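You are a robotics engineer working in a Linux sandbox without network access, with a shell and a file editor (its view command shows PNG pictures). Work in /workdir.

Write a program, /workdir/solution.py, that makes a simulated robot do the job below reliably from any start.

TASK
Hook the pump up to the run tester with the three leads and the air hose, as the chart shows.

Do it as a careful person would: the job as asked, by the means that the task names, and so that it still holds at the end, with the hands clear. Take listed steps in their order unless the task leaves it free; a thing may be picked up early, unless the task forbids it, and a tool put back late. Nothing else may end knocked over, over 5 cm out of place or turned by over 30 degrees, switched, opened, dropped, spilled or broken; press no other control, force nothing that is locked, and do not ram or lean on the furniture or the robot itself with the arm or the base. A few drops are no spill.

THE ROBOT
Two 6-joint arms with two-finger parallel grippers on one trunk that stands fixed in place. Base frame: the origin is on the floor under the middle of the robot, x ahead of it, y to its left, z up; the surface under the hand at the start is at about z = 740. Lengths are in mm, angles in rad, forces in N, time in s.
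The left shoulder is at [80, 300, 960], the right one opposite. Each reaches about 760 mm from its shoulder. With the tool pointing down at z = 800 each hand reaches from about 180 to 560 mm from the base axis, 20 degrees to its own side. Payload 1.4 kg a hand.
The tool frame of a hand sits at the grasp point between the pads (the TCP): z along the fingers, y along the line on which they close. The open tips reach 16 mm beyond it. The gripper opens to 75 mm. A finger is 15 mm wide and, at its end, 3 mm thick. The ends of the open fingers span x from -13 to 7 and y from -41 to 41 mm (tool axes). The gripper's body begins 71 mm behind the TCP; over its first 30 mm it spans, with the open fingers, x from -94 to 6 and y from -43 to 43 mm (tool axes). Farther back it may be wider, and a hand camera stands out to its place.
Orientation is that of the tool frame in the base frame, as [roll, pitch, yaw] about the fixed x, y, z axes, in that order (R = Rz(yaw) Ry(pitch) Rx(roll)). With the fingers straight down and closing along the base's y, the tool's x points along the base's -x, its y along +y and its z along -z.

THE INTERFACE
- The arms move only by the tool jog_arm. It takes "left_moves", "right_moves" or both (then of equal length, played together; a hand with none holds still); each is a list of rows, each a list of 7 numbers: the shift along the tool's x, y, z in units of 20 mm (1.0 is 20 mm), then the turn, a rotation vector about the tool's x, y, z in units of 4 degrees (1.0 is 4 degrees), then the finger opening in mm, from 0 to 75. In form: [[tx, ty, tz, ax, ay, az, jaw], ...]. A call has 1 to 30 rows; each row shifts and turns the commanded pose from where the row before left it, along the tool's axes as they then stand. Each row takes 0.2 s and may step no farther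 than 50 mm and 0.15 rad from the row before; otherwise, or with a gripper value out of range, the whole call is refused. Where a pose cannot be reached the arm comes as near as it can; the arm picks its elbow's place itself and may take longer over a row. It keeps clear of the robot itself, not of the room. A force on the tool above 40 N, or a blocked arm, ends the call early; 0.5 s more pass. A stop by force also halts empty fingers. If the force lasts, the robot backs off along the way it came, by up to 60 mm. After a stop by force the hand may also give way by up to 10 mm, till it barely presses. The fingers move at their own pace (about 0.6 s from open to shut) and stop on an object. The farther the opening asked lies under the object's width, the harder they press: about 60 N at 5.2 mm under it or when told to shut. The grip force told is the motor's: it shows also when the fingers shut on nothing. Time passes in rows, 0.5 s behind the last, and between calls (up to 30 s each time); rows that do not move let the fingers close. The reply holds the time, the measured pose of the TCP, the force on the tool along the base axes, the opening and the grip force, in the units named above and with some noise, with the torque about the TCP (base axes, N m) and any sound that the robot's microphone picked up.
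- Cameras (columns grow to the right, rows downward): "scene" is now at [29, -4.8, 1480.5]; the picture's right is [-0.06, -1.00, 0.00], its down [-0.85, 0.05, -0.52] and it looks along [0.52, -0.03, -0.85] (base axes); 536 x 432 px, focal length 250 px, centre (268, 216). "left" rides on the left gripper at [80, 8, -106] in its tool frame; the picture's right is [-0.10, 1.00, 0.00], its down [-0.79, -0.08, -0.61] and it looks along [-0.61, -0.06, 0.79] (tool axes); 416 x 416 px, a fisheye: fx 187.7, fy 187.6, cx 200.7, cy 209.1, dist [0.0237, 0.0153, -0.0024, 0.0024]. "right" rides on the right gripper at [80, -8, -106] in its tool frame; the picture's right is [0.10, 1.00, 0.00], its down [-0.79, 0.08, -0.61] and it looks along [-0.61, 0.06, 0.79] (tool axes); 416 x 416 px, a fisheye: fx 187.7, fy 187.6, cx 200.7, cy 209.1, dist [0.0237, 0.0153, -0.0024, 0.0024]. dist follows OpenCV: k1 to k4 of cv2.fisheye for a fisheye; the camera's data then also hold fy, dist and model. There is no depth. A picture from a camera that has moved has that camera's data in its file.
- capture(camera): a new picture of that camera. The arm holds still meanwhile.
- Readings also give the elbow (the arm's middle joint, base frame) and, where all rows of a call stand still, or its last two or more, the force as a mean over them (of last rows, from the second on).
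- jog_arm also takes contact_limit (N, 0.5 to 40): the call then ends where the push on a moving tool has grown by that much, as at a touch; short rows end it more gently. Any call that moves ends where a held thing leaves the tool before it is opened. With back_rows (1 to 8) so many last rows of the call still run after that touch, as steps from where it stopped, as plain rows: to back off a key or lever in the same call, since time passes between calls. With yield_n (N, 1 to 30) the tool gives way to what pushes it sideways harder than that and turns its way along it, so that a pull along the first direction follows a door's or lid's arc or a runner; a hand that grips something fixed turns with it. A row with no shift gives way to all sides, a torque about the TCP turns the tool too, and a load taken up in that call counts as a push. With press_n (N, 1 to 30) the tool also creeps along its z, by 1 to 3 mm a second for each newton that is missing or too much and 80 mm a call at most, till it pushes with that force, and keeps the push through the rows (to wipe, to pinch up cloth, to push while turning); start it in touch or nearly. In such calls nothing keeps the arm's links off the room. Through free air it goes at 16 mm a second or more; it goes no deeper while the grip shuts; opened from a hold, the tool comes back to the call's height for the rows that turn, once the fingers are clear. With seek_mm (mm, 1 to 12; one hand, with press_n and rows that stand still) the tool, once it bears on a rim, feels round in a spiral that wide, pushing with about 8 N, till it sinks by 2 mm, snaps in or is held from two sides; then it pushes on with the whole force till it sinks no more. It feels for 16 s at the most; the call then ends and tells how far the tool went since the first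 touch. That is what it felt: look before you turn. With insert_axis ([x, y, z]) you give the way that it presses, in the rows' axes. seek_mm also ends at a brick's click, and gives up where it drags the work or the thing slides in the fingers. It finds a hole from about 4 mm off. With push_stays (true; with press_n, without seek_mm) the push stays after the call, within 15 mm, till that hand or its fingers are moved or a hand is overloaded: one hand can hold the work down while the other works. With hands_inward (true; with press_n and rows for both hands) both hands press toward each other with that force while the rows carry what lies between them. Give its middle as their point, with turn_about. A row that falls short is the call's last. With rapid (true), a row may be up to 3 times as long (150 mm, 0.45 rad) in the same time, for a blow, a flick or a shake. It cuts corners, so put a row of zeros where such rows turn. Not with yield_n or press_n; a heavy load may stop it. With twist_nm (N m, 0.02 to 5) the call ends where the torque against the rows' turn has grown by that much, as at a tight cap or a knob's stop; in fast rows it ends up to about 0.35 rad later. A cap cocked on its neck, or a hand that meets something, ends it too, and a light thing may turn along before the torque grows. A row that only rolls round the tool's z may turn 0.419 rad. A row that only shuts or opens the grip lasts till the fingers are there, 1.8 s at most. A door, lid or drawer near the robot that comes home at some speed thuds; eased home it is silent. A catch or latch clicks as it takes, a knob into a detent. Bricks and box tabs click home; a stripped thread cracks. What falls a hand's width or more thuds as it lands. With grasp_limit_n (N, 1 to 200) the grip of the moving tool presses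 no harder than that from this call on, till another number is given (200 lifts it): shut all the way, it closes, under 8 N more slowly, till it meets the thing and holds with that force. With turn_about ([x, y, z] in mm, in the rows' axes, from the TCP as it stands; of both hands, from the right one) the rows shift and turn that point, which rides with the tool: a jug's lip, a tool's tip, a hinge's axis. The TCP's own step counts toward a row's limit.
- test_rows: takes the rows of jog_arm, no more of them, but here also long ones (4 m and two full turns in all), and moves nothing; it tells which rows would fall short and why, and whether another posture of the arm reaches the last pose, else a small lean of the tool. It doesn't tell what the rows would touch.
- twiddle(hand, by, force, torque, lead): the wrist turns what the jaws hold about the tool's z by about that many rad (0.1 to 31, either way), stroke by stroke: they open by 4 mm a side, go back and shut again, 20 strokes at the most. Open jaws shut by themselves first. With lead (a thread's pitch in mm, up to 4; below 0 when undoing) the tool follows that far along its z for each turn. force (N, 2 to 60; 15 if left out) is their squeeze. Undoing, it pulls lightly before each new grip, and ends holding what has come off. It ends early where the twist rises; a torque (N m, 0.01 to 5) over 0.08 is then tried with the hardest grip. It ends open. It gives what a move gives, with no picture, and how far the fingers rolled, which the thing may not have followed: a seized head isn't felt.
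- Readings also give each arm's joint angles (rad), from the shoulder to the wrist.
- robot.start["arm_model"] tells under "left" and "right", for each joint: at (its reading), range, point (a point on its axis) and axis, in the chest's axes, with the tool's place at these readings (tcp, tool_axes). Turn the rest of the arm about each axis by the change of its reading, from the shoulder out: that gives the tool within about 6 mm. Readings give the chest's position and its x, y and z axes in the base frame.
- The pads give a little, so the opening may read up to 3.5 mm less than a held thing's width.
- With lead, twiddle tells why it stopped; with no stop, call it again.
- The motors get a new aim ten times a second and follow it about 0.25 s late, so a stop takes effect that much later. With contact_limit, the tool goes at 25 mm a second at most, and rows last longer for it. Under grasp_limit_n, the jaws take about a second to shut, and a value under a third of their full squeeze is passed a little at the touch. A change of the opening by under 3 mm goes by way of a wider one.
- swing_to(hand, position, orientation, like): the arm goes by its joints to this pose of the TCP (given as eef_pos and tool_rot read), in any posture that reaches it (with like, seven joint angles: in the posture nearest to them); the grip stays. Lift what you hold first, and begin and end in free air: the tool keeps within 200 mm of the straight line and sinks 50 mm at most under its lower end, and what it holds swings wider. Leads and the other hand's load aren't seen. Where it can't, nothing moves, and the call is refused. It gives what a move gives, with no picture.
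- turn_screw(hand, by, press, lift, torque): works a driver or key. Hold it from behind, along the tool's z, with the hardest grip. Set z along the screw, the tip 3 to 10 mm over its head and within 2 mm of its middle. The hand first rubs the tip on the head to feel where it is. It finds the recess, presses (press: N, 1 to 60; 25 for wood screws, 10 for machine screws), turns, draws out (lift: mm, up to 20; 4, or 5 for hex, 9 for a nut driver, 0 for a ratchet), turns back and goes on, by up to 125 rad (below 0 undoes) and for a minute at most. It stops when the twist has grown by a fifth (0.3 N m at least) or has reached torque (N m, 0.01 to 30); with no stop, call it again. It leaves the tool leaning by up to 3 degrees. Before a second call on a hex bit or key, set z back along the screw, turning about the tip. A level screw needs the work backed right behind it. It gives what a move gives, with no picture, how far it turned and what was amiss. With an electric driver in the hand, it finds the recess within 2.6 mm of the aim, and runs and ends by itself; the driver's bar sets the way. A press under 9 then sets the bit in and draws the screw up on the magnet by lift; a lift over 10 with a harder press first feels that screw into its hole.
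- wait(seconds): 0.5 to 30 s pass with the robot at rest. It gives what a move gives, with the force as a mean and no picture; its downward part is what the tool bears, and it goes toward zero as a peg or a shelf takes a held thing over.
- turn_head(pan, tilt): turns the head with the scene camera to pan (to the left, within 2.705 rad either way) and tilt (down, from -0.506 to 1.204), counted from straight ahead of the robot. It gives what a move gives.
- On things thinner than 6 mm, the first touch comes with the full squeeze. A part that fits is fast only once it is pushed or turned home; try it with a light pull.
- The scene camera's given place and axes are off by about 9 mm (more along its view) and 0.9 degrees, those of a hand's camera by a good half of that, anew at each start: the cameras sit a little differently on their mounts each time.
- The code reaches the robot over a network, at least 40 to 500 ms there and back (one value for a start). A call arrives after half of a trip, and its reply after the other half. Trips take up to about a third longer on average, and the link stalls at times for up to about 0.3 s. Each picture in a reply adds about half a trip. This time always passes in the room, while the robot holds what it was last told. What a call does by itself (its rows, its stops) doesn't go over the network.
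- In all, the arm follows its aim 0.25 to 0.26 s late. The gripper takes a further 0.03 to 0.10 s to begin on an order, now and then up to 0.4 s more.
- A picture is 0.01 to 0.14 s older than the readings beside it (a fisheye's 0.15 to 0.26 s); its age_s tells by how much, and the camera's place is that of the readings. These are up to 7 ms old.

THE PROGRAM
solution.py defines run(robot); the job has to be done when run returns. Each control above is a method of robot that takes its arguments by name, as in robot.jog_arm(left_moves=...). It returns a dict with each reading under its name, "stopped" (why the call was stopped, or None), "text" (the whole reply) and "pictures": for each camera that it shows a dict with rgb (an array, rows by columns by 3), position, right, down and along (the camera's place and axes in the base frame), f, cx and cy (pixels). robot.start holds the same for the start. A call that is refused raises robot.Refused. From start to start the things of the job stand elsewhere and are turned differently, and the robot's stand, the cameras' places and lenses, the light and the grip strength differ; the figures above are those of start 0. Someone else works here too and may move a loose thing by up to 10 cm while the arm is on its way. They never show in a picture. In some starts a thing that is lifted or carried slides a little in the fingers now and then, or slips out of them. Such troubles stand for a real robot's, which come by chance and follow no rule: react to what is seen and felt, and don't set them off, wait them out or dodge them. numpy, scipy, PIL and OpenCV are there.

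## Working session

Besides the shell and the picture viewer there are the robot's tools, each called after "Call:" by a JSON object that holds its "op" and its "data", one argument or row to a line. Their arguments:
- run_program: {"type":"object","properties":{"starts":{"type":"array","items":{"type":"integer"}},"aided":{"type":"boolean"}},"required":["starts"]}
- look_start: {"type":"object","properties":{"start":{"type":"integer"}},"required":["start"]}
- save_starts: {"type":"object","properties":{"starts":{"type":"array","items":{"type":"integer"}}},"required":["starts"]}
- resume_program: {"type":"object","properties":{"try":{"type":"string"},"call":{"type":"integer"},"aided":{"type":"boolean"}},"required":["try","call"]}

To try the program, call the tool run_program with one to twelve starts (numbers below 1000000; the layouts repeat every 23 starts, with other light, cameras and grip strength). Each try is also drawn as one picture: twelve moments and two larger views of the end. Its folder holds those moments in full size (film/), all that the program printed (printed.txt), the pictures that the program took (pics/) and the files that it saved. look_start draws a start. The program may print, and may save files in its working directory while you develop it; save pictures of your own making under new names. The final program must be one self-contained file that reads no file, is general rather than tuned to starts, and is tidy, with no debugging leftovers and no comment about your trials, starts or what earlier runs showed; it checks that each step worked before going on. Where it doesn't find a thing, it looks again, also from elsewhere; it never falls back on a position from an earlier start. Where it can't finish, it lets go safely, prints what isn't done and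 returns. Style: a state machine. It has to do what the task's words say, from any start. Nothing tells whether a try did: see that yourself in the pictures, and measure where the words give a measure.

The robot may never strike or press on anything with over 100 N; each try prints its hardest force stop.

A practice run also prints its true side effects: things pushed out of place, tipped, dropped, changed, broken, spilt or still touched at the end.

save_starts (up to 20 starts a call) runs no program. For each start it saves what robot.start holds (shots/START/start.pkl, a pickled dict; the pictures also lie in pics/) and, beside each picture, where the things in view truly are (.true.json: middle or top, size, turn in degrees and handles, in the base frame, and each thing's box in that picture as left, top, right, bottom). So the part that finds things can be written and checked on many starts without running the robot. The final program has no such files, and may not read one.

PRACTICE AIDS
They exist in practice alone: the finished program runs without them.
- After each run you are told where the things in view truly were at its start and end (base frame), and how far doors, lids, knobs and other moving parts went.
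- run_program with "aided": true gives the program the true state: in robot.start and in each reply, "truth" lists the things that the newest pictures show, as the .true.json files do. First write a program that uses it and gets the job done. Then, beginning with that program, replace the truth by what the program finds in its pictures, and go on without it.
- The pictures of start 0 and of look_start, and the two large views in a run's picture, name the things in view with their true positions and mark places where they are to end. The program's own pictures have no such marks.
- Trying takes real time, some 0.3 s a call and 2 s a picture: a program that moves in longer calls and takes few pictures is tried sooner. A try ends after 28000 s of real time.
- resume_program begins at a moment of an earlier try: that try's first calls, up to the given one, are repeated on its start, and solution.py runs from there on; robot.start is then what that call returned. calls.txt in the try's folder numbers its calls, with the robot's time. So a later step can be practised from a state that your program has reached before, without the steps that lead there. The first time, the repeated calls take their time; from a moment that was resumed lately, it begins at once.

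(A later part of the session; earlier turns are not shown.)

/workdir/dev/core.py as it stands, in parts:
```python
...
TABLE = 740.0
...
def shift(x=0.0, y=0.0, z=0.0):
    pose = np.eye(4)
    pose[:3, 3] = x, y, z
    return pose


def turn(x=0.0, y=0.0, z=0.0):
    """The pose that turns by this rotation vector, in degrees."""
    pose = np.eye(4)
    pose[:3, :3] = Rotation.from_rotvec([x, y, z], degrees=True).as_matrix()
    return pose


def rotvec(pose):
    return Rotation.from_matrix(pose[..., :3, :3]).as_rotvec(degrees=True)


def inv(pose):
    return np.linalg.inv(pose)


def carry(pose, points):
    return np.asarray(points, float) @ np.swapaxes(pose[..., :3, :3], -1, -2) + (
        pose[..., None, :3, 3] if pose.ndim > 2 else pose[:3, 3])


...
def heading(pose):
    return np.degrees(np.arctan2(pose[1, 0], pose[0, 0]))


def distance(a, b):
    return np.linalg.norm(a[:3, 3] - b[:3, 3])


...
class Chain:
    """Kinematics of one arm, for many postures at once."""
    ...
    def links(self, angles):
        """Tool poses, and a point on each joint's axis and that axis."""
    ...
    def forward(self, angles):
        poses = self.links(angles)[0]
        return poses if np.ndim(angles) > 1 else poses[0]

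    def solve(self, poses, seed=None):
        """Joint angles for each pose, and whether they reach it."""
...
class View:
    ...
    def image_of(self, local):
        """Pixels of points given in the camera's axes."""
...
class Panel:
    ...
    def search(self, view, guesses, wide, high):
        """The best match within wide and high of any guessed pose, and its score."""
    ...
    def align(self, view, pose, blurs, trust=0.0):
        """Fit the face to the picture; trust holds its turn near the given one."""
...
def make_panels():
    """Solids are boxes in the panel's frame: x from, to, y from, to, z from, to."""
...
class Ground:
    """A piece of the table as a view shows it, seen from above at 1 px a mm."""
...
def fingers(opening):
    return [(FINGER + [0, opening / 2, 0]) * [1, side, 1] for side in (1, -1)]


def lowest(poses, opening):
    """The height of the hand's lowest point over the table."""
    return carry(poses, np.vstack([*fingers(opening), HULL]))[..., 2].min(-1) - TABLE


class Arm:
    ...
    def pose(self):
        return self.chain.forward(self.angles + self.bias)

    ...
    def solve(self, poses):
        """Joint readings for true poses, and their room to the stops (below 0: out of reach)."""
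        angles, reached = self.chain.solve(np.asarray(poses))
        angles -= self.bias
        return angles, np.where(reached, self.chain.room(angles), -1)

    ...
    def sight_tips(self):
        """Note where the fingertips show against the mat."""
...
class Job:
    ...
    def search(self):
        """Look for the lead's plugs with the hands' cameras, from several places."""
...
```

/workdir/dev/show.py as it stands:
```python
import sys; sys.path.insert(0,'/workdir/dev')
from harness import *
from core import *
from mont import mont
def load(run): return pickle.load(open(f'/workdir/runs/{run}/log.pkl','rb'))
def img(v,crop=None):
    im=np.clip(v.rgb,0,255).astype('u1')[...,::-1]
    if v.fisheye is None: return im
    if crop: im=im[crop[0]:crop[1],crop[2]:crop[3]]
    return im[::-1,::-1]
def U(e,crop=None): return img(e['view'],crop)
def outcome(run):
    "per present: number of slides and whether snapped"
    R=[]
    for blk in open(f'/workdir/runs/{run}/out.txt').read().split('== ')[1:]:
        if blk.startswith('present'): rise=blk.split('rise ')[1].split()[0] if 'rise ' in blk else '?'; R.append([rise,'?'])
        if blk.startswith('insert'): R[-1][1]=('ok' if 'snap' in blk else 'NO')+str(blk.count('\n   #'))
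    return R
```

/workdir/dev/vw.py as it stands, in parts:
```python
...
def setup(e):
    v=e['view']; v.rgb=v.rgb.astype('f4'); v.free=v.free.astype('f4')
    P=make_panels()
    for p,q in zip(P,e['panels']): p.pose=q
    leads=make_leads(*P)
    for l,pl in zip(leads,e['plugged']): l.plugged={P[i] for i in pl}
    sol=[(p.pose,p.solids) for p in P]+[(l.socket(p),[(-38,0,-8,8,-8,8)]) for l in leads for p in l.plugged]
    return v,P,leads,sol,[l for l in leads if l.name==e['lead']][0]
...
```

```bash
cd /workdir/dev; cat > t62.py <<'E'
"touch heights of lean-49 picks against cable under the camera"
import sys,re,glob
from vw import *
rows=[]
for run in sorted(glob.glob('../runs/027_start*')+glob.glob('../runs/024_start*')):
    L=load(run.split('/')[-1]); txt=open(run+'/out.txt').read()
    for m in re.finditer(r'plan (\w+) (\w+) cost (\S+) plug \[(\S+) (\S+) (\S+) \| (\S+) .*? open (\S+) lean (\S+) .*\n.*\n== pick #(\d+) (.*)\n((?:(?!==).*\n)*)',txt):
        kind,arm,cost,x,y,z,yaw,op,lean,n,rest,body=m.groups(); n=int(n)
        t=re.search(r'touch \[ *(\S+) +(\S+) +([^\s\]]+)',body)
        if not t or kind!='plug': continue
        e=[e for e in L if e['n']<=n and e['who']!='scene'][-1]; s=[e for e in L if e['n']<=n and e['who']=='scene'][-1]
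        H=shift(float(x),float(y),float(z))@turn(z=float(yaw))
        v,P,leads,sol,own=setup(s); g=Ground(v,(130,-700),(720,700),leads,sol)
        a,b=np.mgrid[-190:-150:3,-26:27:3]
        cov=[float(g.at(g.tints[l],carry(H,np.stack([a,b,0*a],-1))).mean()) for l in leads]
        rows.append((run[8:],n,arm,float(x),float(y),float(yaw),float(t.group(3)),cov,'came down' in body,own.name,float(cost)))
pickle.dump(rows,open('t62.pkl','wb'))
E
time python3 t62.py; python3 - <<'E'
import pickle,numpy as np
R=pickle.load(open('/workdir/dev/t62.pkl','rb'))
print(len(R))
for r in sorted(R,key=lambda r:-r[6])[:46]: print(r[0],r[1],r[2],'%.0f %.0f %.0f'%r[3:6],'h %.1f'%r[6],np.round(r[7],2),r[8],r[9],r[10])
for arm in('left','right'):
  for lo,hi in((-500,-200),(-200,-100),(-100,0),(0,150),(150,300),(300,600)):
    h=[r[6] for r in R if r[2]==arm and lo<=r[4]<hi]
    if h: print(arm,lo,hi,len(h),np.percentile(h,[10,50,90]).round(1))
for lo,hi in((0,.01),(.01,.05),(.05,.1),(.1,1)):
    h=[r[6] for r in R if lo<=sum(r[7])<hi]; print(lo,hi,len(h),np.percentile(h,[10,50,75,90]).round(1))
E
```

```text
250
027_start15 565 right 461 242 48 h 30.6 [0. 0. 0. 0.] True purple lead 46.0
027_start8 194 right 344 -100 119 h 26.9 [0.   0.   0.   0.11] True purple lead 36.0
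024_start8 108 right 345 -100 118 h 23.1 [0.   0.   0.   0.11] True purple lead 16.0
027_start20 124 right 359 -73 114 h 21.0 [0.   0.03 0.   0.11] True purple lead -6.0
027_start20 136 right 359 -73 114 h 20.7 [0.   0.03 0.   0.1 ] True air hose 39.0
027_start16 442 right 385 296 91 h 19.4 [0.   0.   0.   0.15] True red lead 66.0
027_start5 441 left 501 -88 19 h 15.5 [0.   0.   0.   0.07] True air hose 98.0
027_start16 298 right 396 287 88 h 13.8 [0.   0.   0.   0.15] True red lead 20.0
024_start5 506 right 462 -135 -57 h 12.1 [0.   0.07 0.   0.  ] True air hose 0.0
027_start5 613 left 398 -289 -49 h 12.0 [0.   0.   0.   0.09] True air hose -6.0
027_start15 170 left 457 -18 45 h 11.8 [0.  0.  0.  0.2] True air hose -3.0
027_start8 136 right 379 317 86 h 11.7 [0.05 0.   0.   0.  ] True red lead 11.0
027_start10 223 right 406 270 82 h 11.6 [0.   0.05 0.   0.  ] True purple lead 94.0
024_start13 151 left 493 -172 -54 h 11.1 [0.   0.   0.   0.04] True air hose 10.0
027_start14 824 left 407 104 -58 h 10.3 [0. 0. 0. 0.] True blue lead 155.0
027_start15 315 left 402 -296 -61 h 10.1 [0.   0.02 0.   0.  ] True blue lead -8.0
024_start19 500 right 401 212 105 h 9.8 [0.   0.09 0.12 0.  ] True red lead -5.0
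027_start14 404 left 405 -295 -57 h 9.7 [0.   0.   0.   0.11] True blue lead -10.0
027_start20 361 left 376 -271 -93 h 9.7 [0.   0.03 0.01 0.13] True blue lead 83.0
027_start10 391 left 436 -234 -20 h 8.8 [0.   0.   0.   0.16] True blue lead 41.0
027_start5 697 left 416 -219 -42 h 8.8 [0.   0.   0.   0.17] True air hose 85.0
027_start5 640 left 416 -219 -40 h 8.7 [0.   0.   0.   0.17] True air hose 40.0
027_start5 584 left 390 -207 -30 h 8.5 [0.01 0.   0.   0.05] True air hose -4.0
024_start5 448 left 423 -166 12 h 8.2 [0.   0.09 0.   0.  ] True air hose 19.0
027_start10 381 left 439 -237 -22 h 8.1 [0.   0.   0.   0.23] True blue lead 1.0
027_start5 127 left 428 -132 -1 h 8.0 [0.   0.03 0.01 0.11] True purple lead -9.0
027_start5 668 left 436 -165 -31 h 7.2 [0.   0.   0.   0.19] True air hose 40.0
027_start10 656 left 392 -185 -30 h 6.9 [0. 0. 0. 0.] False blue lead -7.0
027_start20 488 left 379 -176 -46 h 6.9 [0. 0. 0. 0.] False blue lead -7.0
024_start3 386 left 398 -183 -65 h 6.7 [0. 0. 0. 0.] False blue lead -5.0
024_start5 411 left 270 -43 -132 h 6.7 [0.05 0.2  0.   0.  ] False air hose 76.0
027_start14 430 left 429 -256 -57 h 6.7 [0.02 0.01 0.06 0.04] False blue lead -10.0
027_start16 384 left 383 -208 -49 h 6.7 [0. 0. 0. 0.] False blue lead -8.0
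027_start22 375 left 392 -210 -44 h 6.7 [0. 0. 0. 0.] False blue lead -6.0
027_start7 182 right 449 243 49 h 6.7 [0.   0.   0.01 0.  ] False purple lead -1.0
024_start5 475 left 390 -108 -32 h 6.5 [0.01 0.   0.   0.  ] False air hose 19.0
024_start8 394 left 400 -205 -76 h 6.5 [0.   0.   0.   0.08] False blue lead 109.0
027_start10 626 left 387 -144 -57 h 6.5 [0.   0.   0.04 0.  ] False blue lead -7.0
027_start5 508 left 369 -156 -81 h 6.5 [0. 0. 0. 0.] False air hose -6.0
027_start9 496 left 396 -212 -62 h 6.5 [0. 0. 0. 0.] False blue lead 17.0
027_start15 341 left 411 -187 -74 h 6.4 [0. 0. 0. 0.] False blue lead -8.0
027_start10 592 left 457 -36 7 h 6.3 [0.   0.   0.   0.25] False red lead 65.0
027_start9 474 left 402 -164 -70 h 6.3 [0.   0.   0.   0.03] False blue lead 17.0
024_start5 554 left 313 -139 -80 h 5.8 [0. 0. 0. 0.] False blue lead -9.0
024_start6 527 left 376 -177 0 h 5.8 [0. 0. 0. 0.] False blue lead -7.0
024_start7 389 left 434 -151 -75 h 5.8 [0.02 0.   0.   0.  ] False blue lead -8.0
left -500 -200 14 [ 6.6  8.6 10. ]
left -200 -100 25 [4.2 5.8 7.7]
left -100 0 26 [1.3 2.8 6.5]
left 0 150 27 [-2.8  0.   3.7]
left 150 300 32 [-2.3 -1.   0.3]
left 300 600 34 [-3.  -0.8  1. ]
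right -500 -200 12 [-2.7 -0.9  0.8]
right -200 -100 22 [-4.1 -1.   2.7]
right -100 0 31 [-3.7 -0.3  1.5]
right 0 150 17 [-1.   1.2  3.6]
right 150 300 9 [ 3.9  9.8 21.6]
right 300 600 1 [11.7 11.7 11.7]
0 0.01 93 [-1.6  0.8  3.5  6.5]
0.01 0.05 66 [-3.2 -0.4  0.9  5. ]
0.05 0.1 32 [-3.6  1.2  5.8 11.7]
0.1 1 59 [-2.   1.3  7.6 12.2]
real	4m30.743s
user	4m26.720s
sys	0m8.509s
```

```bash
cd /workdir/dev; cat > t63.py <<'E'
"collect sightings, tips and touches of runs"
import sys,re,glob
from vw import *
import types
R62={(r[0],r[1]):r for r in pickle.load(open('t62.pkl','rb'))}
out={}
for run in sorted(glob.glob('../runs/027_start*')):
    name=run.split('/')[-1]; L=load(name); txt=open(run+'/out.txt').read(); st,calls=pickle.load(open(run+'/calls.pkl','rb'))
    D={a:dict(sight=[],tips=[],touch=[]) for a in('left','right')}
    fin=[e for e in L if e['tag']=='survey'][0]
    P=make_panels()
    for p,q in zip(P,fin['panels']): p.pose=q
    for ai,a in enumerate(('left','right')):
        A=fin['arms'][ai]; D[a]['fit']=A['fit']; D[a]['mount']=A['camera']@inv(shift(*A['fit'][6:9])@turn(*A['fit'][9:12]))
        ch=Chain(st['arm_model'][a],np.array(st['chest position']))
        for e in L:
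            if e['who']!=a or e['tag'] not in('calibrate','verify'): continue
            v=e['view']; v.rgb=v.rgb.astype('f4'); v.free=v.free.astype('f4'); q=e['arms'][ai]['angles']
            v.pose=ch.forward(q+A['bias'])@A['camera']
            if v.pose[2,2]<-0.7 and e['tag']=='calibrate' and v.pose[2,3]<TABLE+200 and abs(ch.forward(q)[2,2])>0.98:
                f=types.SimpleNamespace(look=lambda:v,opening=e['arms'][ai]['opening'],camera=A['camera'],tips=D[a]['tips']); Arm.sight_tips(f); continue
            if e['tag']=='verify': continue
            best=max(((*p.align(v,p.pose,(2,1,0.5)),i) for i,p in enumerate(P) if (inv(v.pose)@p.pose@shift(*p.middle))[2,3]>0.8*distance(v.pose,p.pose@shift(*p.middle))),key=lambda t:t[1],default=None)
            if best and best[1]>0.85: D[a]['sight'].append((best[2],q,inv(v.pose)@best[0]))
        D[a]['tips']=[(t[1],t[2]) for t in D[a]['tips']][-6:]; D[a]['view']=v; v.rgb=v.free=None
    for m in re.finditer(r'plan (\w+) (\w+) cost .*? lean (\S+) .*\n(?:.*\n)?== pick #(\d+) (.*)\n((?:(?!==).*\n)*)',txt):
        kind,a,lean,n,rest,body=m.groups(); n=int(n)
        c=re.findall(r'< (\d+) jog_arm \{.contact',body)
        if not c or 'shut to' in body or 'reach' in body: continue
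        k=int(c[-1])+('pressed' in body); r=calls[k-1][2]
        T=shift(*r[a+'_eef_pos']); T[:3,:3]=Rotation.from_euler('xyz',r[a+'_tool_rot']).as_matrix()
        ch=Chain(st['arm_model'][a],np.array(st['chest position'])); q=ch.solve(T[None],np.array(r[a+'_joint angles'])[Chain.JOINTS])[0][0]
        D[a]['touch'].append((q,kind,float(lean),'pressed' in body,sum(R62[name,n][7]) if (name,n) in R62 else 0,n))
    out[name]=(st,D,fin['panels']); print(name,[(len(D[a]['sight']),len(D[a]['tips']),len(D[a]['touch'])) for a in D],flush=True)
pickle.dump(out,open('t63.pkl','wb'))
E
time python3 t63.py
```

```text
027_start10 [(9, 6, 14), (9, 6, 16)]
027_start14 [(9, 6, 15), (7, 6, 17)]
027_start15 [(9, 6, 23), (9, 6, 9)]
027_start16 [(9, 6, 14), (9, 6, 11)]
027_start18 [(8, 6, 4), (9, 6, 7)]
027_start20 [(9, 6, 6), (9, 6, 13)]
027_start21 [(9, 6, 11), (7, 6, 5)]
027_start22 [(9, 6, 8), (9, 6, 13)]
027_start5 [(9, 6, 15), (8, 6, 23)]
027_start7 [(9, 6, 8), (9, 6, 6)]
027_start8 [(9, 6, 9), (9, 6, 10)]
027_start9 [(9, 6, 12), (9, 6, 3)]
real	1m53.501s
user	1m47.266s
sys	0m1.807s
```

```bash
cd /workdir/dev; cat > t64.py <<'E'
"fit with sag terms; touches held out"
import sys,pickle,os; os.environ['OPENBLAS_NUM_THREADS']='1'
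from core import *
np.set_printoptions(suppress=True,linewidth=200,precision=2)
OUT=pickle.load(open('t63.pkl','rb')); P=make_panels()
def levers(ch,q):
    T,piv,ax=ch.links(q); com=carry(T,[[-15,0,-90]]); 
    return np.cross(ax,com-piv)[...,2]*-1   # torque of unit weight about each axis
def fit(name,c,use=False):
    st,D,pan=OUT[name]; CH={a:Chain(st['arm_model'][a],np.array(st['chest position'])) for a in D}
    pre={}
    for a in D:
        d=D[a]; i,q,s=map(np.array,zip(*d['sight'])); t=[x for x in d['touch'] if x[3] and x[4]<0.05]; qt=np.array([x[0] for x in t])
        pre[a]=i,q+levers(CH[a],q)*c,s,qt+levers(CH[a],qt)*c,t
    def err(v,out=False):
        pp=np.array([p@shift(*m[:3])@turn(z=m[3]) for p,m in zip(pan,v[26:].reshape(2,4))]); E=[v[26:].reshape(2,4)[:,:2].ravel()/100,[pp[k][2,3]-TABLE-P[k].height for k in(0,1)],[heading(p)/.5 for p in pp]]; H=[]
        for a,f in zip(D,v[:26].reshape(2,13)):
            d=D[a]; i,q,s,qt,t=pre[a]; cam=d['mount']@shift(*f[6:9])@turn(*f[9:12]); b=np.radians(f[:6])
            tips,pix=zip(*d['tips']); mid=np.array([[P[k].middle] for k in i]); s=s.copy(); s[:,:3,3]+=f[12]/100*carry(s,mid)[:,0]
            off=inv(pp[i])@CH[a].forward(q+b)@cam@s
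            E+=[f/[0.7,0.7,0.7,2.5,2.5,3,4,4,6,.35,.35,.35,1.5],(d['view'].image_of(carry(inv(cam),tips))-pix).ravel()/.5,((carry(off,mid)-mid)/.8).ravel(),rotvec(off).ravel()/.7]
            T=CH[a].forward(qt+b); h=lowest(T,22); h2=carry(T,np.vstack(fingers(22)))[...,2].min(-1)-TABLE
            if use: E.append(h/.8)
            H+=[(np.linalg.norm(x[:2,3]-CH[a].point[0,:2]),y,z[2],w) for x,y,z,w in zip(T,h,t,h2)]
        return H if out else np.concatenate(E)
    r=least_squares(err,np.r_[D['left']['fit'],D['right']['fit'],np.zeros(8)],loss='soft_l1',f_scale=1.5,ftol=1e-4)
    return r.cost,err(r.x,True),r.x
if __name__=='__main__':
  for c1,c2,c3 in eval(sys.argv[1]):
    c=np.array([0,c1,c2,c3,c3,c3])*1e-5; R=[fit(n,c) for n in OUT]; H=np.array(sum((r[1] for r in R),[]))
    print((c1,c2,c3),'cost %.1f'%sum(r[0] for r in R),'with touches %.1f'%sum(fit(n,c,True)[0] for n in OUT),'bias',np.mean([r[2][:26].reshape(2,13) for r in R],(0,1))[[1,2,3,12]])
    for l in(0,1):
        print('    lean49' if l else '    other ',[ '%d:%.1f±%.1f'%(len(h),np.median(h),h.std()) for lo,hi in((0,300),(300,380),(380,460),(460,540),(540,800)) for h in [H[(H[:,0]>=lo)&(H[:,0]<hi)&((H[:,2]>45)==l),1]] if len(h)])
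E
time python3 t64.py "[(0,0,0),(4,4,0),(0,0,20),(4,4,20)]"
```

```text
(0, 0, 0) cost 716.4 with touches 1091.7 bias [ 0.6  -0.32 -0.93  0.63]
    other  ['20:-2.8±1.2', '49:-3.8±1.9', '37:-3.7±1.9', '8:-1.6±1.3', '2:1.8±0.0']
    lean49 ['4:-3.3±1.6', '33:-3.8±1.3', '36:-3.3±2.3', '9:-0.4±2.3', '14:0.5±1.8']
(4, 4, 0) cost 533.7 with touches 689.4 bias [-0.79 -0.48 -1.09  0.67]
    other  ['18:0.2±1.3', '51:-0.3±1.8', '37:-0.9±1.9', '8:-1.1±1.2', '2:-1.3±0.4']
    lean49 ['4:-0.5±1.7', '33:-0.4±1.1', '36:-0.1±1.9', '9:1.0±1.4', '14:0.1±1.6']
(0, 0, 20) cost 921.9 with touches 1272.7 bias [ 0.49 -0.85 -0.94  1.5 ]
    other  ['17:-2.1±1.4', '49:-1.6±1.9', '40:-1.6±1.9', '8:-0.1±2.0', '2:5.0±0.7']
    lean49 ['3:-1.8±1.5', '33:-2.4±1.3', '35:-2.1±2.6', '11:1.2±2.7', '14:2.1±1.8']
(4, 4, 20) cost 780.7 with touches 967.1 bias [-0.87 -0.99 -1.21  1.64]
    other  ['16:0.7±1.5', '50:1.4±1.9', '40:0.5±2.0', '8:0.6±1.6', '2:1.9±0.8']
    lean49 ['3:1.4±1.7', '33:0.4±1.1', '33:0.0±2.2', '13:2.0±1.8', '14:1.8±1.7']
real	1m40.571s
user	1m38.215s
sys	0m0.163s
```

```bash
cd /workdir/dev; (python3 t64.py "[(6,4,0),(3,4,0),(4,6,0),(4,2,0),(6,6,0)]" > /tmp/a1 &  python3 t64.py "[(4,4,-10),(4,4,-20),(5,5,-10),(2,6,-10),(6,2,-10)]" > /tmp/a2; wait); cat /tmp/a1 /tmp/a2 | grep cost
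```

```text
(6, 4, 0) cost 567.5 with touches 750.0 bias [-1.54 -0.21 -1.13  0.67]
(3, 4, 0) cost 542.6 with touches 712.2 bias [-0.43 -0.61 -1.08  0.67]
(4, 6, 0) cost 546.5 with touches 702.7 bias [-0.85 -0.76 -1.15  0.69]
(4, 2, 0) cost 534.6 with touches 702.8 bias [-0.73 -0.22 -1.03  0.66]
(6, 6, 0) cost 590.0 with touches 798.2 bias [-1.6  -0.47 -1.19  0.69]
(4, 4, -10) cost 630.1 with touches 805.1 bias [-0.74 -0.23 -1.07  0.06]
(4, 4, -20) cost 840.4 with touches 1056.0 bias [-0.67  0.01 -1.05 -0.58]
(5, 5, -10) cost 643.9 with touches 819.5 bias [-1.14 -0.22 -1.12  0.08]
(2, 6, -10) cost 640.0 with touches 837.1 bias [-0.08 -0.74 -1.1   0.08]
(6, 2, -10) cost 682.3 with touches 863.9 bias [-1.4   0.29 -1.04  0.04]
```

```bash
cd /workdir; show(){ awk -v a="$2" -v b="$3" '/^== /{n=substr($3,2)+0} n>=a&&n<=b' runs/027_start$1/out.txt | grep -v "^== \(enter\|withdraw\|measure\|push\|lift\)\|came\|match\|contact_limit" | sed 's/  */ /g' | cut -c1-150; }; show 7 177 222; echo; show 14 425 465
```

```text
== survey #177 t=455 real=926 purple lead
 aim purple lead [443.5 236.7 746.5 | 51.0 0.0 0.0] right
== inspect #179 t=458 real=944 purple lead
 plan plug right cost -1 plug [448.7 243.1 746.5 | 49.0 0.0 0.0] open 28.0 lean 49 gx -24.1 -> START
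 true d [-8.8 -5. 1.5] z 748.0 yaw 101.0 tilt 79
== pick #182 t=474 real=967 purple lead
 touch [5.2 5.1 6.7] [ 0.5 -2.2 0.1]
 pressed [2.8 2.2 2. ]
 grip (0,) 11.0 51.4 [1.8 3. 1.6] [1.3, 1.8, 3.1]
 opening 11.0 grasp [-20.7 0.0 9.1 | 180.0 50.4 180.0]
== bring #192 t=498 real=1036 purple lead
 held z-2.5/p0
 socket [529.5 -21.1 800.3 | -0.2 0.0 0.0] d [-1.3 0.4 0.3] true d [-8.9 2.7 3.2] z 801.0 yaw -92.0 tilt 91
 settled [-21.6 -0.4 2.7 | -0.0 -0.3 -0.0]
 settled [-23.6 1.0 0.2 | -0.1 0.1 0.3]
 settled [-22.5 -0.5 0.5 | -0.2 0.1 -0.0]
 #199 bear [-3 0 1] 0 -> [-4.0 0.7 1.1 | -0.3 0.1 -0.1] [-1.3, -1.0, -0.2] 11.0 []
 #200 bear [-2. 0.7 1.1] 5 -> [-2.6 -0.4 1.2 | 0.1 0.0 -0.3] [-7.8, -1.5, 1.4] 11.0 []
 #201 bear [-0.6 -0.4 1.2] 9 -> [-1.1 -1.0 2.7 | 0.1 0.2 -0.5] [-8.5, 2.0, 0.8] 11.0 []
 #202 bear [ 0.9 -1. 2.7] 12 -> [-0.8 -1.4 1.7 | 0.1 0.2 -0.5] [-13.1, -0.4, 1.7] 11.0 []
 #203 bear [ 1.2 -1. 2.7] 15 -> [8.8 -1.9 -0.1 | -0.3 -0.8 0.5] [-10.0, 3.3, 2.3] 11.0 []
 #204 bear [10.8 -1. 2.7] 18 -> [10.5 -2.8 -1.3 | -0.5 0.3 -0.1] [-19.4, -0.4, 6.9] 11.0 []
 #205 bear [ 5.5 -0.5 1.3] 0 -> [8.3 -1.8 -0.9 | -0.1 0.3 -0.0] [2.4, 2.2, 0.0] 11.0 []
 held z-2.8/p0
 socket [529.4 -20.9 800.4 | -0.2 0.0 0.0] d [-1.4 0.7 0.5] true d [-8.1 2.6 2.6] z 803.0 yaw -90.0 tilt 90
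 settled [-22.7 -1.1 1.7 | -0.1 0.0 -0.1]
 settled [-23.9 0.5 2.4 | 0.1 0.1 0.1]
 #211 bear [-3. 0. 2.5] 0 -> [-3.6 0.2 3.0 | 0.3 0.2 -0.0] [-2.2, -0.2, 0.0] 11.0 []
 #212 bear [-1.6 0.2 3. ] 5 -> [-2.4 -0.4 3.0 | 0.2 0.3 -0.3] [-7.8, -1.1, 0.4] 11.0 []
 #213 bear [-0.4 -0.4 3. ] 9 -> [-1.3 -1.2 3.7 | 0.1 0.3 -0.4] [-10.4, 0.0, 1.0] 11.0 []
 #214 bear [ 0.7 -1.2 3.7] 12 -> [-0.8 -1.7 3.5 | 0.2 0.3 -0.6] [-12.6, 1.0, 3.1] 11.0 []
 #215 bear [ 1.2 -1.2 3.7] 15 -> [-0.5 -2.3 2.8 | 0.1 0.6 -0.8] [-14.9, 0.5, 4.1] 11.0 []
 #216 bear [ 1.5 -1.2 3.7] 18 -> [10.2 -2.7 -1.1 | -0.6 -0.8 0.5] [-12.9, 1.3, 5.4] 11.0 []
 #217 bear [ 5.2 -0.6 1.9] 0 -> [8.5 -2.0 -1.2 | -0.2 0.0 0.1] [1.6, 0.7, -1.7] 11.0 []
 held z-3.2/p0
 socket [529.0 -21.1 800.4 | -0.2 0.0 0.0] d [-1.8 0.4 0.5] true d [-8.2 2.3 2.7] z 802.0 yaw -106.0 tilt 96
 settled [-23.8 -1.1 1.0 | -0.0 0.0 0.3]
 settled [-23.7 0.4 1.4 | -0.2 -0.1 -0.1]
 #223 bear [-3 0 1] 0 -> [-3.6 0.1 -0.1 | 0.1 0.3 -0.2] [-3.3, -0.4, 0.8] 11.0 []
 #224 bear [-1.6 0.1 -0.1] 5 -> [-2.1 -0.7 0.3 | 0.2 0.2 -0.5] [-7.4, -0.3, 2.1] 11.0 []
 #225 bear [-0.1 -0.7 0.3] 9 -> [-1.2 -1.3 0.9 | -0.0 0.2 -0.5] [-11.3, -0.3, 0.5] 11.0 []

== survey #425 t=1047 real=2068 blue lead
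 aim blue lead [413.2 -243.3 746.5 | -56.0 0.0 0.0] left
== inspect #427 t=1050 real=2077 blue lead
 plan plug left cost -10 plug [429.0 -256.3 746.5 | -57.0 0.0 0.0] open 28.0 lean 49 gx -24.1 -> U2
 true d [-10.5 6.2 -0.5] z 746.0 yaw 33.0 tilt 90
== pick #430 t=1064 real=2093 blue lead
 touch [ 0.5 -2. 6.7] [-0. -0.3 0.1]
 pressed [-1.2 -1.7 4.6]
 grip (0,) 10.9 52.7 [-0.3 -0.7 4.6] [-0.3, -0.3, 4.3]
 opening 10.9 grasp [-23.7 0.0 9.3 | 180.0 48.9 180.0]
== bring #439 t=1084 real=2115 blue lead
 held z-2.8/p0
 socket [525.1 298.6 802.1 | 0.2 0.0 0.0] d [-0.8 0.1 0.3] true d [-5.8 -4.4 1.2] z 802.0 yaw 90.0 tilt 91
 settled [-23.0 0.1 0.7 | -0.1 -0.2 -0.2]
 #445 bear [-3 0 1] 0 -> [-2.5 -0.4 1.1 | 0.1 -0.1 0.1] [-3.1, 0.3, 0.9] 10.9 []
 #446 bear [-0.5 -0.4 1.1] 5 -> [-0.0 0.2 2.7 | 0.2 -0.1 0.2] [-7.7, -0.8, 1.0] 10.9 []
 #447 bear [2. 0.2 2.7] 9 -> [0.9 0.4 3.5 | 0.2 0.1 0.2] [-12.1, -0.4, 0.7] 10.9 []
 #448 bear [2.9 0.4 3.5] 12 -> [1.3 0.7 3.7 | 0.3 0.2 0.3] [-15.4, 0.7, 2.2] 10.9 []
 #449 bear [3.3 0.4 3.5] 15 -> [1.4 0.8 2.9 | 0.3 0.3 0.2] [-17.4, -0.3, 3.8] 10.9 []
 #450 bear [3.4 0.4 3.5] 18 -> [10.1 0.8 -0.4 | 0.2 -0.9 0.3] [-9.6, -0.2, 0.3] 10.9 []
 #451 bear [12.1 0.4 3.5] 22 -> [12.6 0.4 -1.3 | 0.2 -0.0 0.3] [-20.0, 0.2, 9.6] 10.9 []
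 #452 bear [7.6 0.2 1.8] 0 -> [10.3 0.6 -1.6 | 0.4 0.4 0.1] [3.7, -1.0, -2.4] 10.9 []
 held z-2.8/p0
 socket [524.6 298.5 802.3 | 0.2 0.0 0.0] d [-1.2 0. 0.5] true d [-5.7 -3.9 0.7] z 805.0 yaw 90.0 tilt 91
 settled [-23.5 0.2 1.1 | 0.1 -0.0 -0.1]
 settled [-23.0 0.8 2.5 | -0.1 -0.1 0.0]
 settled [-23.0 -1.2 2.9 | -0.1 0.1 0.0]
 #459 bear [-3. 0. 2.5] 0 -> [-3.4 -1.2 2.7 | -0.1 0.1 0.0] [-0.7, -0.7, 0.4] 10.9 []
 #460 bear [-1.4 -1.2 2.7] 5 -> [-0.5 -0.3 4.6 | 0.2 -0.2 0.2] [-6.6, 0.1, 4.3] 10.9 []
 #461 bear [ 1.5 -0.3 4.6] 9 -> [1.4 -0.1 5.6 | 0.1 -0.1 0.3] [-11.4, 0.0, 0.6] 10.9 []
 #462 bear [ 3.4 -0.1 5.6] 12 -> [1.8 -0.2 5.4 | 0.0 0.2 0.2] [-14.2, 0.1, 3.3] 10.9 []
 #463 bear [ 3.8 -0.1 5.6] 15 -> [1.7 -0.4 4.4 | 0.0 0.3 0.2] [-16.6, 0.2, 4.9] 10.9 []
 #464 bear [ 3.7 -0.1 5.6] 18 -> [7.5 0.7 -0.2 | 0.3 -0.6 0.5] [-7.2, 0.2, -4.5] 10.9 []
 #465 bear [ 2.5 -0.1 2.8] 0 -> [5.1 -0.5 -1.9 | -0.0 0.2 0.1] [3.3, 0.1, -2.1] 10.9 []
```

```bash
cd /workdir; grep -h -i "lean[ts]\|blocked" runs/027_start{8,20,7,22}/out.txt | cut -c1-420 | head -12; cat dev/brief.py; for s in 8 20 7 22 15; do tail -n 12 runs/027_start$s/printed.txt | cut -c1-300; done
```

```text
   < 196 jog_arm {} ['the right forearm leant on something, up to 14 N']
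   < 197 jog_arm {} ['the right forearm leant on something, up to 21 N']
   < 198 jog_arm {} ['the right forearm leant on something, up to 25 N']
   < 199 jog_arm {'contact_limit': 7} ['the right forearm leant on something, up to 32 N', 'stopped in row 4 (right hand): the arm was blocked (forearm on something outside); the commanded pose is now the measured one']
   < 200 jog_arm {'contact_limit': 7} ['the right forearm leant on something, up to 25 N', "stopped in row 11 (right hand): the force on the tool changed by as much as was asked; the commanded pose now lies on the row's line, as far along as the tool got"]
   < 126 jog_arm {} ['the right forearm leant on something, up to 8 N']
   < 127 jog_arm {} ['the right forearm leant on something, up to 13 N']
   < 128 jog_arm {} ['the right forearm leant on something, up to 20 N']
   < 129 jog_arm {'contact_limit': 7} ['the right forearm leant on something, up to 45 N', 'hardest press of base, trunk or arm so far: 37 N', 'stopped in row 10 (right hand): the arm was blocked (forearm on something outside); the commanded pose is now the measured one']
   < 130 jog_arm {'contact_limit': 7} ['the right forearm leant on something, up to 17 N', 'hardest press of base, trunk or arm so far: 37 N', "stopped in row 6 (right hand): the force on the tool changed by as much as was asked; the commanded pose now lies on the row's line, as far along as the tool got"]
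   < 138 jog_arm {} ['the right forearm leant on something, up to 9 N', 'hardest press of base, trunk or arm so far: 37 N']
   < 139 jog_arm {} ['the right forearm leant on something, up to 14 N', 'hardest press of base, trunk or arm so far: 37 N']
import sys,re,glob
runs=[r.split('/')[-1] for a in sys.argv[1:] for r in sorted(glob.glob(f'/workdir/runs/{a}*' if '_' not in a else f'/workdir/runs/{a}'))]
for run in runs:
    print('#####',run); out=''; F=None
    for l in open(f'/workdir/runs/{run}/out.txt'):
        l=l.rstrip(); f=lambda s:re.sub(r'\[(-?\d+)\.\d (-?\d+)\.\d \d+\.\d \| (-?\d+)\.\d [-\d. ]+\]',r'(\1,\2,\3)',s)
        if l.startswith('== survey'): out+='\n'+l.split()[2]
        elif l.startswith('  aim'): aim=' '+f(l[6:]).replace(' lead','').replace('air ','').replace('left','L').replace('right','R'); out+=' '+aim.split()[0][:4]
        elif l.startswith('  plan'): out+=' '+re.sub(r' open [\d.]+| gx [-\d.]+| plug(?= \()| -> $','',f(l[7:]+' ')).replace('left','L').replace('right','R').replace(' cost ','').replace(' lean 49','').replace('lean ','l').replace(' -> ','>').rstrip('-> ')
        elif l.startswith('  opening'): out+=' o%.0f'%float(l.split()[1])
        elif l.startswith('  aside'): out+=' aside'+f(l[8:])
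        elif l.startswith('== release'): out+=f' OK{F}'
        elif l.startswith('== enter'): F=None
        elif l.startswith('== withdraw'): out+=' miss'+last
        elif l.startswith(('== search','== fish','== verify','== put_down')): out+=' '+l.split()[1].upper()
        elif l.startswith('  held'): out+='' if l.endswith('/p0') else ' '+l[7:]
        elif ' bear ' in l:
            m=re.search(r'\] (\d+) -> \[(\S+) (\S+) (\S+)',l); last='%s(%.0f,%.0f,%.0f)'%(m[1],*map(float,m.groups()[1:]))
            if F is None and l.endswith("'snap']"): F=m[1]
        elif l.startswith('   <'):
            for k in ('thud','pop','blocked','leant','left the tool','above 40','fell short'):
                if k in l: out+=f' <{k}>'
        elif not l.startswith((' ','==')): out+=' !! '+l[:90 if l.startswith('real') else 60]+(aim if l.startswith('inspect') else '')
    print(out.lstrip('\n'))
real 3265 t 1507 calls 554 pics 84 plugged [2, 2, 2, 2] setbacks [0, 4, 1, 1] rounds 21
real 3184 t 1595 calls 564 pics 94 plugged [2, 2, 2, 2] setbacks [0, 7, 0, 4] rounds 26
real 2662 t 1183 calls 498 pics 77 plugged [2, 2, 2, 2] setbacks [0, 0, 1, 1] rounds 15
real 2891 t 1435 calls 532 pics 84 plugged [2, 2, 2, 2] setbacks [0, 0, 5, 0] rounds 23
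real 4604 t 2415 calls 909 pics 176 plugged [2, 2, 1, 2] setbacks [1, 1, 13, 2] rounds 41
```

```bash
cd /workdir/dev; tail -12 ../src/y_faces.py | grep -v "^[A-Za-z0-9+/=]*\(\"\"\"\)\?$" | cut -c1-220; grep -l "leant" ../runs/0*/out.txt; cat > t65.py <<'E'
import sys,re,glob
from vw import *
np.set_printoptions(precision=0,suppress=True,linewidth=200)
for run in sorted(glob.glob('../runs/02[3-7]_start*')):
    txt=open(run+'/out.txt').read(); ms=re.findall(r'< (\d+) jog_arm.*?the (\w+) (\w+) leant on (.*?) up to (\d+)',txt)
    if not ms: continue
    name=run.split('/')[-1]; L=load(name); st,calls=pickle.load(open(run+'/calls.pkl','rb'))
    for n,a,part,what,F in ms:
        n=int(n); e=[e for e in L if e['n']<=n][-1]; A=e['arms'][a=='right']; ch=Chain(st['arm_model'][a],np.array(st['chest position']))
        q=np.array(calls[n-1][2][a+'_joint angles'])[Chain.JOINTS]; T,J,ax=ch.links(q+A['bias'])
        print(name,n,part,F,'tcp',T[0,:3,3],'q',np.round(q*57.3),'J2',J[0,2],'J3',J[0,3],'J4',J[0,4],'tester',e['panels'][1][:3,3])
E
python3 t65.py
```

```text
../runs/011_start1/out.txt
../runs/011_start4/out.txt
../runs/024_start8/out.txt
../runs/027_start20/out.txt
../runs/027_start7/out.txt
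../runs/027_start8/out.txt
024_start8 110 forearm 14 tcp [ 367. -122.  790.] q [  16.   36.  108.   45.   40. -111.] J2 [ 237. -255. 1168.] J3 [ 422. -207. 1004.] J4 [ 444. -202.  923.] tester [481. -81. 801.]
024_start8 111 forearm 21 tcp [ 368. -122.  785.] q [  16.   37.  108.   44.   41. -110.] J2 [ 237. -254. 1168.] J3 [ 420. -206. 1001.] J4 [ 443. -200.  921.] tester [481. -81. 801.]
024_start8 112 forearm 27 tcp [ 369. -121.  784.] q [  16.   37.  108.   43.   41. -110.] J2 [ 238. -253. 1167.] J3 [ 421. -205. 1000.] J4 [ 444. -199.  920.] tester [481. -81. 801.]
024_start8 113 forearm 34 tcp [ 382. -117.  782.] q [  16.   37.  109.   39.   41. -109.] J2 [ 238. -253. 1167.] J3 [ 420. -205.  999.] J4 [ 448. -197.  921.] tester [481. -81. 801.]
024_start8 114 forearm 22 tcp [ 390. -115.  779.] q [  16.   37.  108.   38.   41. -109.] J2 [ 240. -252. 1165.] J3 [ 422. -204.  997.] J4 [ 453. -195.  920.] tester [481. -81. 801.]
027_start20 126 forearm 8 tcp [373. -97. 782.] q [ 17.  39. 107.  44.  41. -99.] J2 [ 237. -243. 1165.] J3 [ 417. -185.  997.] J4 [ 448. -175.  920.] tester [493. -60. 802.]
027_start20 127 forearm 13 tcp [373. -95. 780.] q [ 18.  39. 107.  43.  42. -99.] J2 [ 237. -241. 1164.] J3 [ 416. -182.  996.] J4 [ 447. -172.  919.] tester [493. -60. 802.]
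027_start20 128 forearm 20 tcp [372. -95. 779.] q [ 18.  39. 107.  43.  42. -99.] J2 [ 237. -241. 1164.] J3 [ 415. -181.  996.] J4 [ 446. -171.  918.] tester [493. -60. 802.]
027_start20 129 forearm 45 tcp [377. -93. 777.] q [ 18.  39. 108.  40.  41. -99.] J2 [ 237. -241. 1165.] J3 [ 413. -183.  993.] J4 [ 446. -172.  917.] tester [493. -60. 802.]
027_start20 130 forearm 17 tcp [378. -93. 777.] q [ 18.  39. 108.  40.  41. -99.] J2 [ 237. -241. 1165.] J3 [ 413. -183.  993.] J4 [ 447. -172.  918.] tester [493. -60. 802.]
027_start20 138 forearm 9 tcp [373. -97. 782.] q [  17.   39.  107.   43.   41. -100.] J2 [ 237. -243. 1165.] J3 [ 417. -185.  997.] J4 [ 447. -176.  919.] tester [493. -60. 802.]
027_start20 139 forearm 14 tcp [372. -96. 781.] q [ 17.  39. 107.  44.  41. -99.] J2 [ 238. -242. 1164.] J3 [ 417. -183.  997.] J4 [ 447. -173.  919.] tester [493. -60. 802.]
027_start20 140 forearm 18 tcp [374. -96. 779.] q [ 17.  39. 107.  42.  42. -99.] J2 [ 237. -241. 1164.] J3 [ 415. -183.  995.] J4 [ 447. -173.  918.] tester [493. -60. 802.]
027_start20 141 forearm 32 tcp [376. -95. 778.] q [ 17.  39. 108.  41.  42. -99.] J2 [ 237. -242. 1165.] J3 [ 414. -184.  995.] J4 [ 447. -173.  918.] tester [493. -60. 802.]
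027_start20 142 forearm 15 tcp [380. -94. 777.] q [ 17.  39. 108.  39.  42. -99.] J2 [ 237. -242. 1165.] J3 [ 414. -184.  994.] J4 [ 448. -173.  918.] tester [493. -60. 802.]
027_start7 84 forearm 8 tcp [ 479. -114.  779.] q [ 35.  63.  59.  65. 107. -64.] J2 [ 270. -151. 1076.] J3 [465. -13. 994.] J4 [489.   4. 916.] tester [532. -21. 799.]
027_start7 85 forearm 6 tcp [ 477. -115.  779.] q [ 35.  63.  59.  66. 107. -64.] J2 [ 270. -152. 1076.] J3 [465. -14. 994.] J4 [489.   3. 916.] tester [532. -21. 799.]
027_start7 86 forearm 15 tcp [ 485. -104.  770.] q [ 36.  65.  58.  62. 108. -64.] J2 [ 269. -147. 1071.] J3 [461.  -6. 985.] J4 [487.  13. 908.] tester [532. -21. 799.]
027_start8 196 forearm 14 tcp [ 369. -119.  789.] q [  17.   37.  108.   45.   41. -111.] J2 [ 237. -252. 1167.] J3 [ 422. -203. 1004.] J4 [ 445. -197.  923.] tester [481. -81. 802.]
027_start8 197 forearm 21 tcp [ 368. -120.  787.] q [  17.   37.  108.   45.   41. -111.] J2 [ 238. -252. 1167.] J3 [ 422. -202. 1003.] J4 [ 444. -196.  922.] tester [481. -81. 802.]
027_start8 198 forearm 25 tcp [ 366. -119.  785.] q [  17.   37.  108.   45.   41. -111.] J2 [ 239. -251. 1166.] J3 [ 422. -201. 1000.] J4 [ 444. -196.  919.] tester [481. -81. 802.]
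027_start8 199 forearm 32 tcp [ 374. -117.  788.] q [  17.   37.  108.   43.   41. -111.] J2 [ 237. -252. 1168.] J3 [ 421. -203. 1003.] J4 [ 446. -196.  924.] tester [481. -81. 802.]
027_start8 200 forearm 25 tcp [ 385. -114.  783.] q [  17.   37.  107.   40.   41. -111.] J2 [ 240. -251. 1165.] J3 [ 424. -201. 1000.] J4 [ 452. -194.  921.] tester [481. -81. 802.]
```

```bash
cd /workdir/dev; grep -A14 "def make_panels" ../src/*.py | cut -c1-200 | cut -d- -f2-; cat > t66.py <<'E'
"nearest tester/pump edge in the frame of the last forearm link, for leaning events and for all calls without"
import sys,re,glob
from vw import *
np.set_printoptions(precision=0,suppress=True,linewidth=200)
free=[]
for run in sorted(glob.glob('../runs/02[47]_start*')):
    txt=open(run+'/out.txt').read(); ms={int(m[0]):m for m in re.findall(r'< (\d+) jog_arm.*?the (\w+) (\w+) leant on (.*?) up to (\d+)',txt)}
    name=run.split('/')[-1]; L=load(name); st,calls=pickle.load(open(run+'/calls.pkl','rb')); e=[e for e in L if e['tag']=='survey'][0]; P=make_panels()
    box=np.reshape(P[1].solids,(-1,3,2))[0]; pts=carry(e['panels'][1],[[x,y,box[2,1]] for x in np.arange(box[0,0],60,4) for y in np.arange(box[1,0],box[1,1]+1,4)])
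    for a in('left','right'):
        A=e['arms'][a=='right']; ch=Chain(st['arm_model'][a],np.array(st['chest position']))
        ns=[n for n in range(60,len(calls)+1) if calls[n-1][1].get(a+'_moves')]
        q=np.array([np.array(calls[n-1][2][a+'_joint angles'])[Chain.JOINTS] for n in ns]); T,J,ax=ch.links(q+A['bias'])
        for n,j,x in zip(ns,J,ax):
            c=j[4]+28*x[4]; d=np.linalg.norm(pts-c,axis=1); p=pts[d.argmin()]; u=np.cross(x[4],x[3]); u*=np.sign(u@(j[4]-j[3]))
            loc=np.array([x[4],u,x[3]])@(p-j[4])
            if n in ms and ms[n][1]==a: print(name,n,ms[n][4],'N dist %.0f'%d.min(),'along/out/side',loc,'J4-J3',np.array([x[4],u,x[3]])@(j[4]-j[3]))
            elif d.min()<74: free.append((round(d.min()),name,n,a,loc))
for f in sorted(free,key=lambda f:f[0])[:14]: print(f)
E
python3 t66.py
```

```text
../src/c_panel.py:def make_panels():
    """Solids are boxes in the panel's frame: x from, to, y from, to, z from, to."""
    pump = Panel(PUMP_FACE, 18, 33, {'U1': 0, 'U2': 28, 'Z2': 56, 'OUT': 88}, 60,
                 [(0, 120, -110, 20, -60, 36), (-10, 125, -162, 62, -60, -46), (8, 120, -160, 52, -60, 170)])
    tester = Panel(TESTER_FACE, 32, 84, {'START': 0, 'LINE': 36, 'NEUTRAL': 72, 'FLOW': 120}, 62,
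                   [(0, 190, -158, 36, -62, 90), (15, 110, 30, 60, -62, 0)])
    return pump, tester
024_start8 110 14 N dist 71 along/out/side [-37.  25. -17.] J4-J3 [-40.  74.   0.]
024_start8 111 21 N dist 70 along/out/side [-37.  23. -15.] J4-J3 [-40.  74.   0.]
024_start8 112 27 N dist 69 along/out/side [-35.  23. -16.] J4-J3 [-40.  74.   0.]
024_start8 113 34 N dist 65 along/out/side [-30.  26. -16.] J4-J3 [-40.  74.   0.]
024_start8 114 22 N dist 61 along/out/side [-25.  26. -13.] J4-J3 [-40.  74.   0.]Traceback (most recent call last):
  File "/workdir/dev/t66.py", line 8, in <module>
    name=run.split('/')[-1]; L=load(name); st,calls=pickle.load(open(run+'/calls.pkl','rb')); e=[e for e in L if e['tag']=='survey'][0]; P=make_panels()
                                                                                                ~~~~~~~~~~~~~~~~~~~~~~~~~~~~~~~~~~~~^^^
IndexError: list index out of range
```

```bash
cd /workdir/dev; python3 - <<'E'
import pickle,numpy as np
st,calls=pickle.load(open('../runs/027_start8/calls.pkl','rb'))
for a in('left','right'):
    m=st['arm_model'][a]; print(a,m['at'],m['range'][5:],m['point'],m['axis'],sep='\n  ')
E
sed -i "s/e=\[e for e in L if e\['tag'\]=='survey'\]\[0\]/e=([e for e in L if e['tag']=='survey']+L[-1:])[0]/; s/c=j\[4\]+28\*x\[4\]/x=x.copy(); x[4]*=np.sign(x[4]@(j[4]-j[3])); c=j[4]+28*x[4]/; s/if calls\[n-1\]\[1\].get(a+'_moves')\]/if calls[n-1][1].get(a+'_moves')] or [1]/" t66.py; python3 t66.py
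```

```text
left
  [0.62814, 0.00611, 0.0, 1.60413, 1.53502, 1.56573, 0.62396]
  [[0.03491, 3.10669], [-2.05949, 2.05949]]
  [[60.0, 300.0, -40.9], [76.2, 288.2, 0.0], [76.2, 288.2, 0.0], [77.5, 287.3, 264.0], [277.5, 142.0, 314.3], [309.2, 119.0, 240.1], [277.1, 142.2, 205.0]]
  [[0.0, 0.0, -1.0], [0.5876, 0.8092, 0.0], [0.0, 0.0, 0.0], [0.5876, 0.8092, 0.0], [0.5876, 0.8092, 0.0], [0.8091, -0.5876, -0.0039], [0.0061, 0.0018, 1.0]]
right
  [-0.00262, 0.47456, 0.0, 1.62525, 1.04318, 1.56713, -0.00244]
  [[0.03491, 3.10669], [-2.05949, 2.05949]]
  [[60.0, -300.0, -40.9], [80.0, -300.0, 0.0], [80.0, -300.0, 0.0], [200.7, -300.3, 234.8], [442.4, -301.0, 163.0], [481.8, -301.1, 88.9], [442.3, -300.9, 53.7]]
  [[0.0, 0.0, 1.0], [0.0026, 1.0, 0.0], [0.0, 0.0, 0.0], [0.0026, 1.0, 0.0], [0.0026, 1.0, 0.0], [-1.0, 0.0026, 0.0015], [-0.0015, 0.0036, -1.0]]
024_start8 110 14 N dist 27 along/out/side [41. 24. -2.] J4-J3 [40. 74.  0.]
024_start8 111 21 N dist 26 along/out/side [40. 22. -3.] J4-J3 [40. 74.  0.]
024_start8 112 27 N dist 25 along/out/side [40. 22. -1.] J4-J3 [40. 74.  0.]
024_start8 113 34 N dist 26 along/out/side [34. 26. -1.] J4-J3 [40. 74.  0.]
024_start8 114 22 N dist 26 along/out/side [29. 26.  2.] J4-J3 [40. 74.  0.]
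027_start20 126 8 N dist 32 along/out/side [50. 22. -5.] J4-J3 [40. 74. -0.]
027_start20 127 13 N dist 32 along/out/side [50. 22. -6.] J4-J3 [40. 74. -0.]
027_start20 128 20 N dist 32 along/out/side [51. 22. -7.] J4-J3 [40. 74. -0.]
027_start20 129 45 N dist 32 along/out/side [50. 22. -6.] J4-J3 [40. 74. -0.]
027_start20 130 17 N dist 32 along/out/side [49. 23. -6.] J4-J3 [40. 74. -0.]
027_start20 138 9 N dist 32 along/out/side [50. 22. -5.] J4-J3 [40. 74. -0.]
027_start20 139 14 N dist 32 along/out/side [51. 22. -4.] J4-J3 [40. 74. -0.]
027_start20 140 18 N dist 31 along/out/side [50. 22. -5.] J4-J3 [40. 74. -0.]
027_start20 141 32 N dist 32 along/out/side [50. 22. -4.] J4-J3 [40. 74. -0.]
027_start20 142 15 N dist 31 along/out/side [49. 23. -4.] J4-J3 [40. 74. -0.]
027_start7 84 8 N dist 32 along/out/side [ 43.  21. -17.] J4-J3 [39. 74. -0.]
027_start7 85 6 N dist 31 along/out/side [ 44.  21. -16.] J4-J3 [39. 74. -0.]
027_start7 86 15 N dist 32 along/out/side [ 38.  15. -27.] J4-J3 [39. 74. -0.]
027_start8 196 14 N dist 27 along/out/side [40. 24. -4.] J4-J3 [40. 74.  0.]
027_start8 197 21 N dist 26 along/out/side [41. 22. -1.] J4-J3 [40. 74.  0.]
027_start8 198 25 N dist 23 along/out/side [41. 19. -1.] J4-J3 [40. 74.  0.]
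027_start8 199 32 N dist 28 along/out/side [38. 26. -4.] J4-J3 [40. 74.  0.]
027_start8 200 25 N dist 26 along/out/side [31. 26. -1.] J4-J3 [40. 74.  0.]
(27, '024_start19', 205, 'right', array([31., 27., -0.]))
(27, '024_start19', 206, 'right', array([31., 27., -1.]))
(27, '024_start19', 207, 'right', array([31., 26., -1.]))
(29, '024_start6', 486, 'right', array([32., 28.,  1.]))
(29, '024_start6', 487, 'right', array([32., 28.,  1.]))
(30, '027_start7', 83, 'right', array([ 42.,  25., -11.]))
(32, '027_start7', 87, 'right', array([ 38.,  16., -25.]))
(33, '027_start8', 195, 'right', array([45., 29., -4.]))
(36, '024_start10', 257, 'right', array([49., 28., -5.]))
(36, '024_start10', 258, 'right', array([49., 29., -6.]))
(36, '024_start10', 259, 'right', array([48., 29., -7.]))
(37, '024_start10', 256, 'right', array([48., 30., -4.]))
(39, '024_start11', 68, 'right', array([49., 15., 30.]))
(39, '024_start8', 109, 'right', array([48., 33., -3.]))
```

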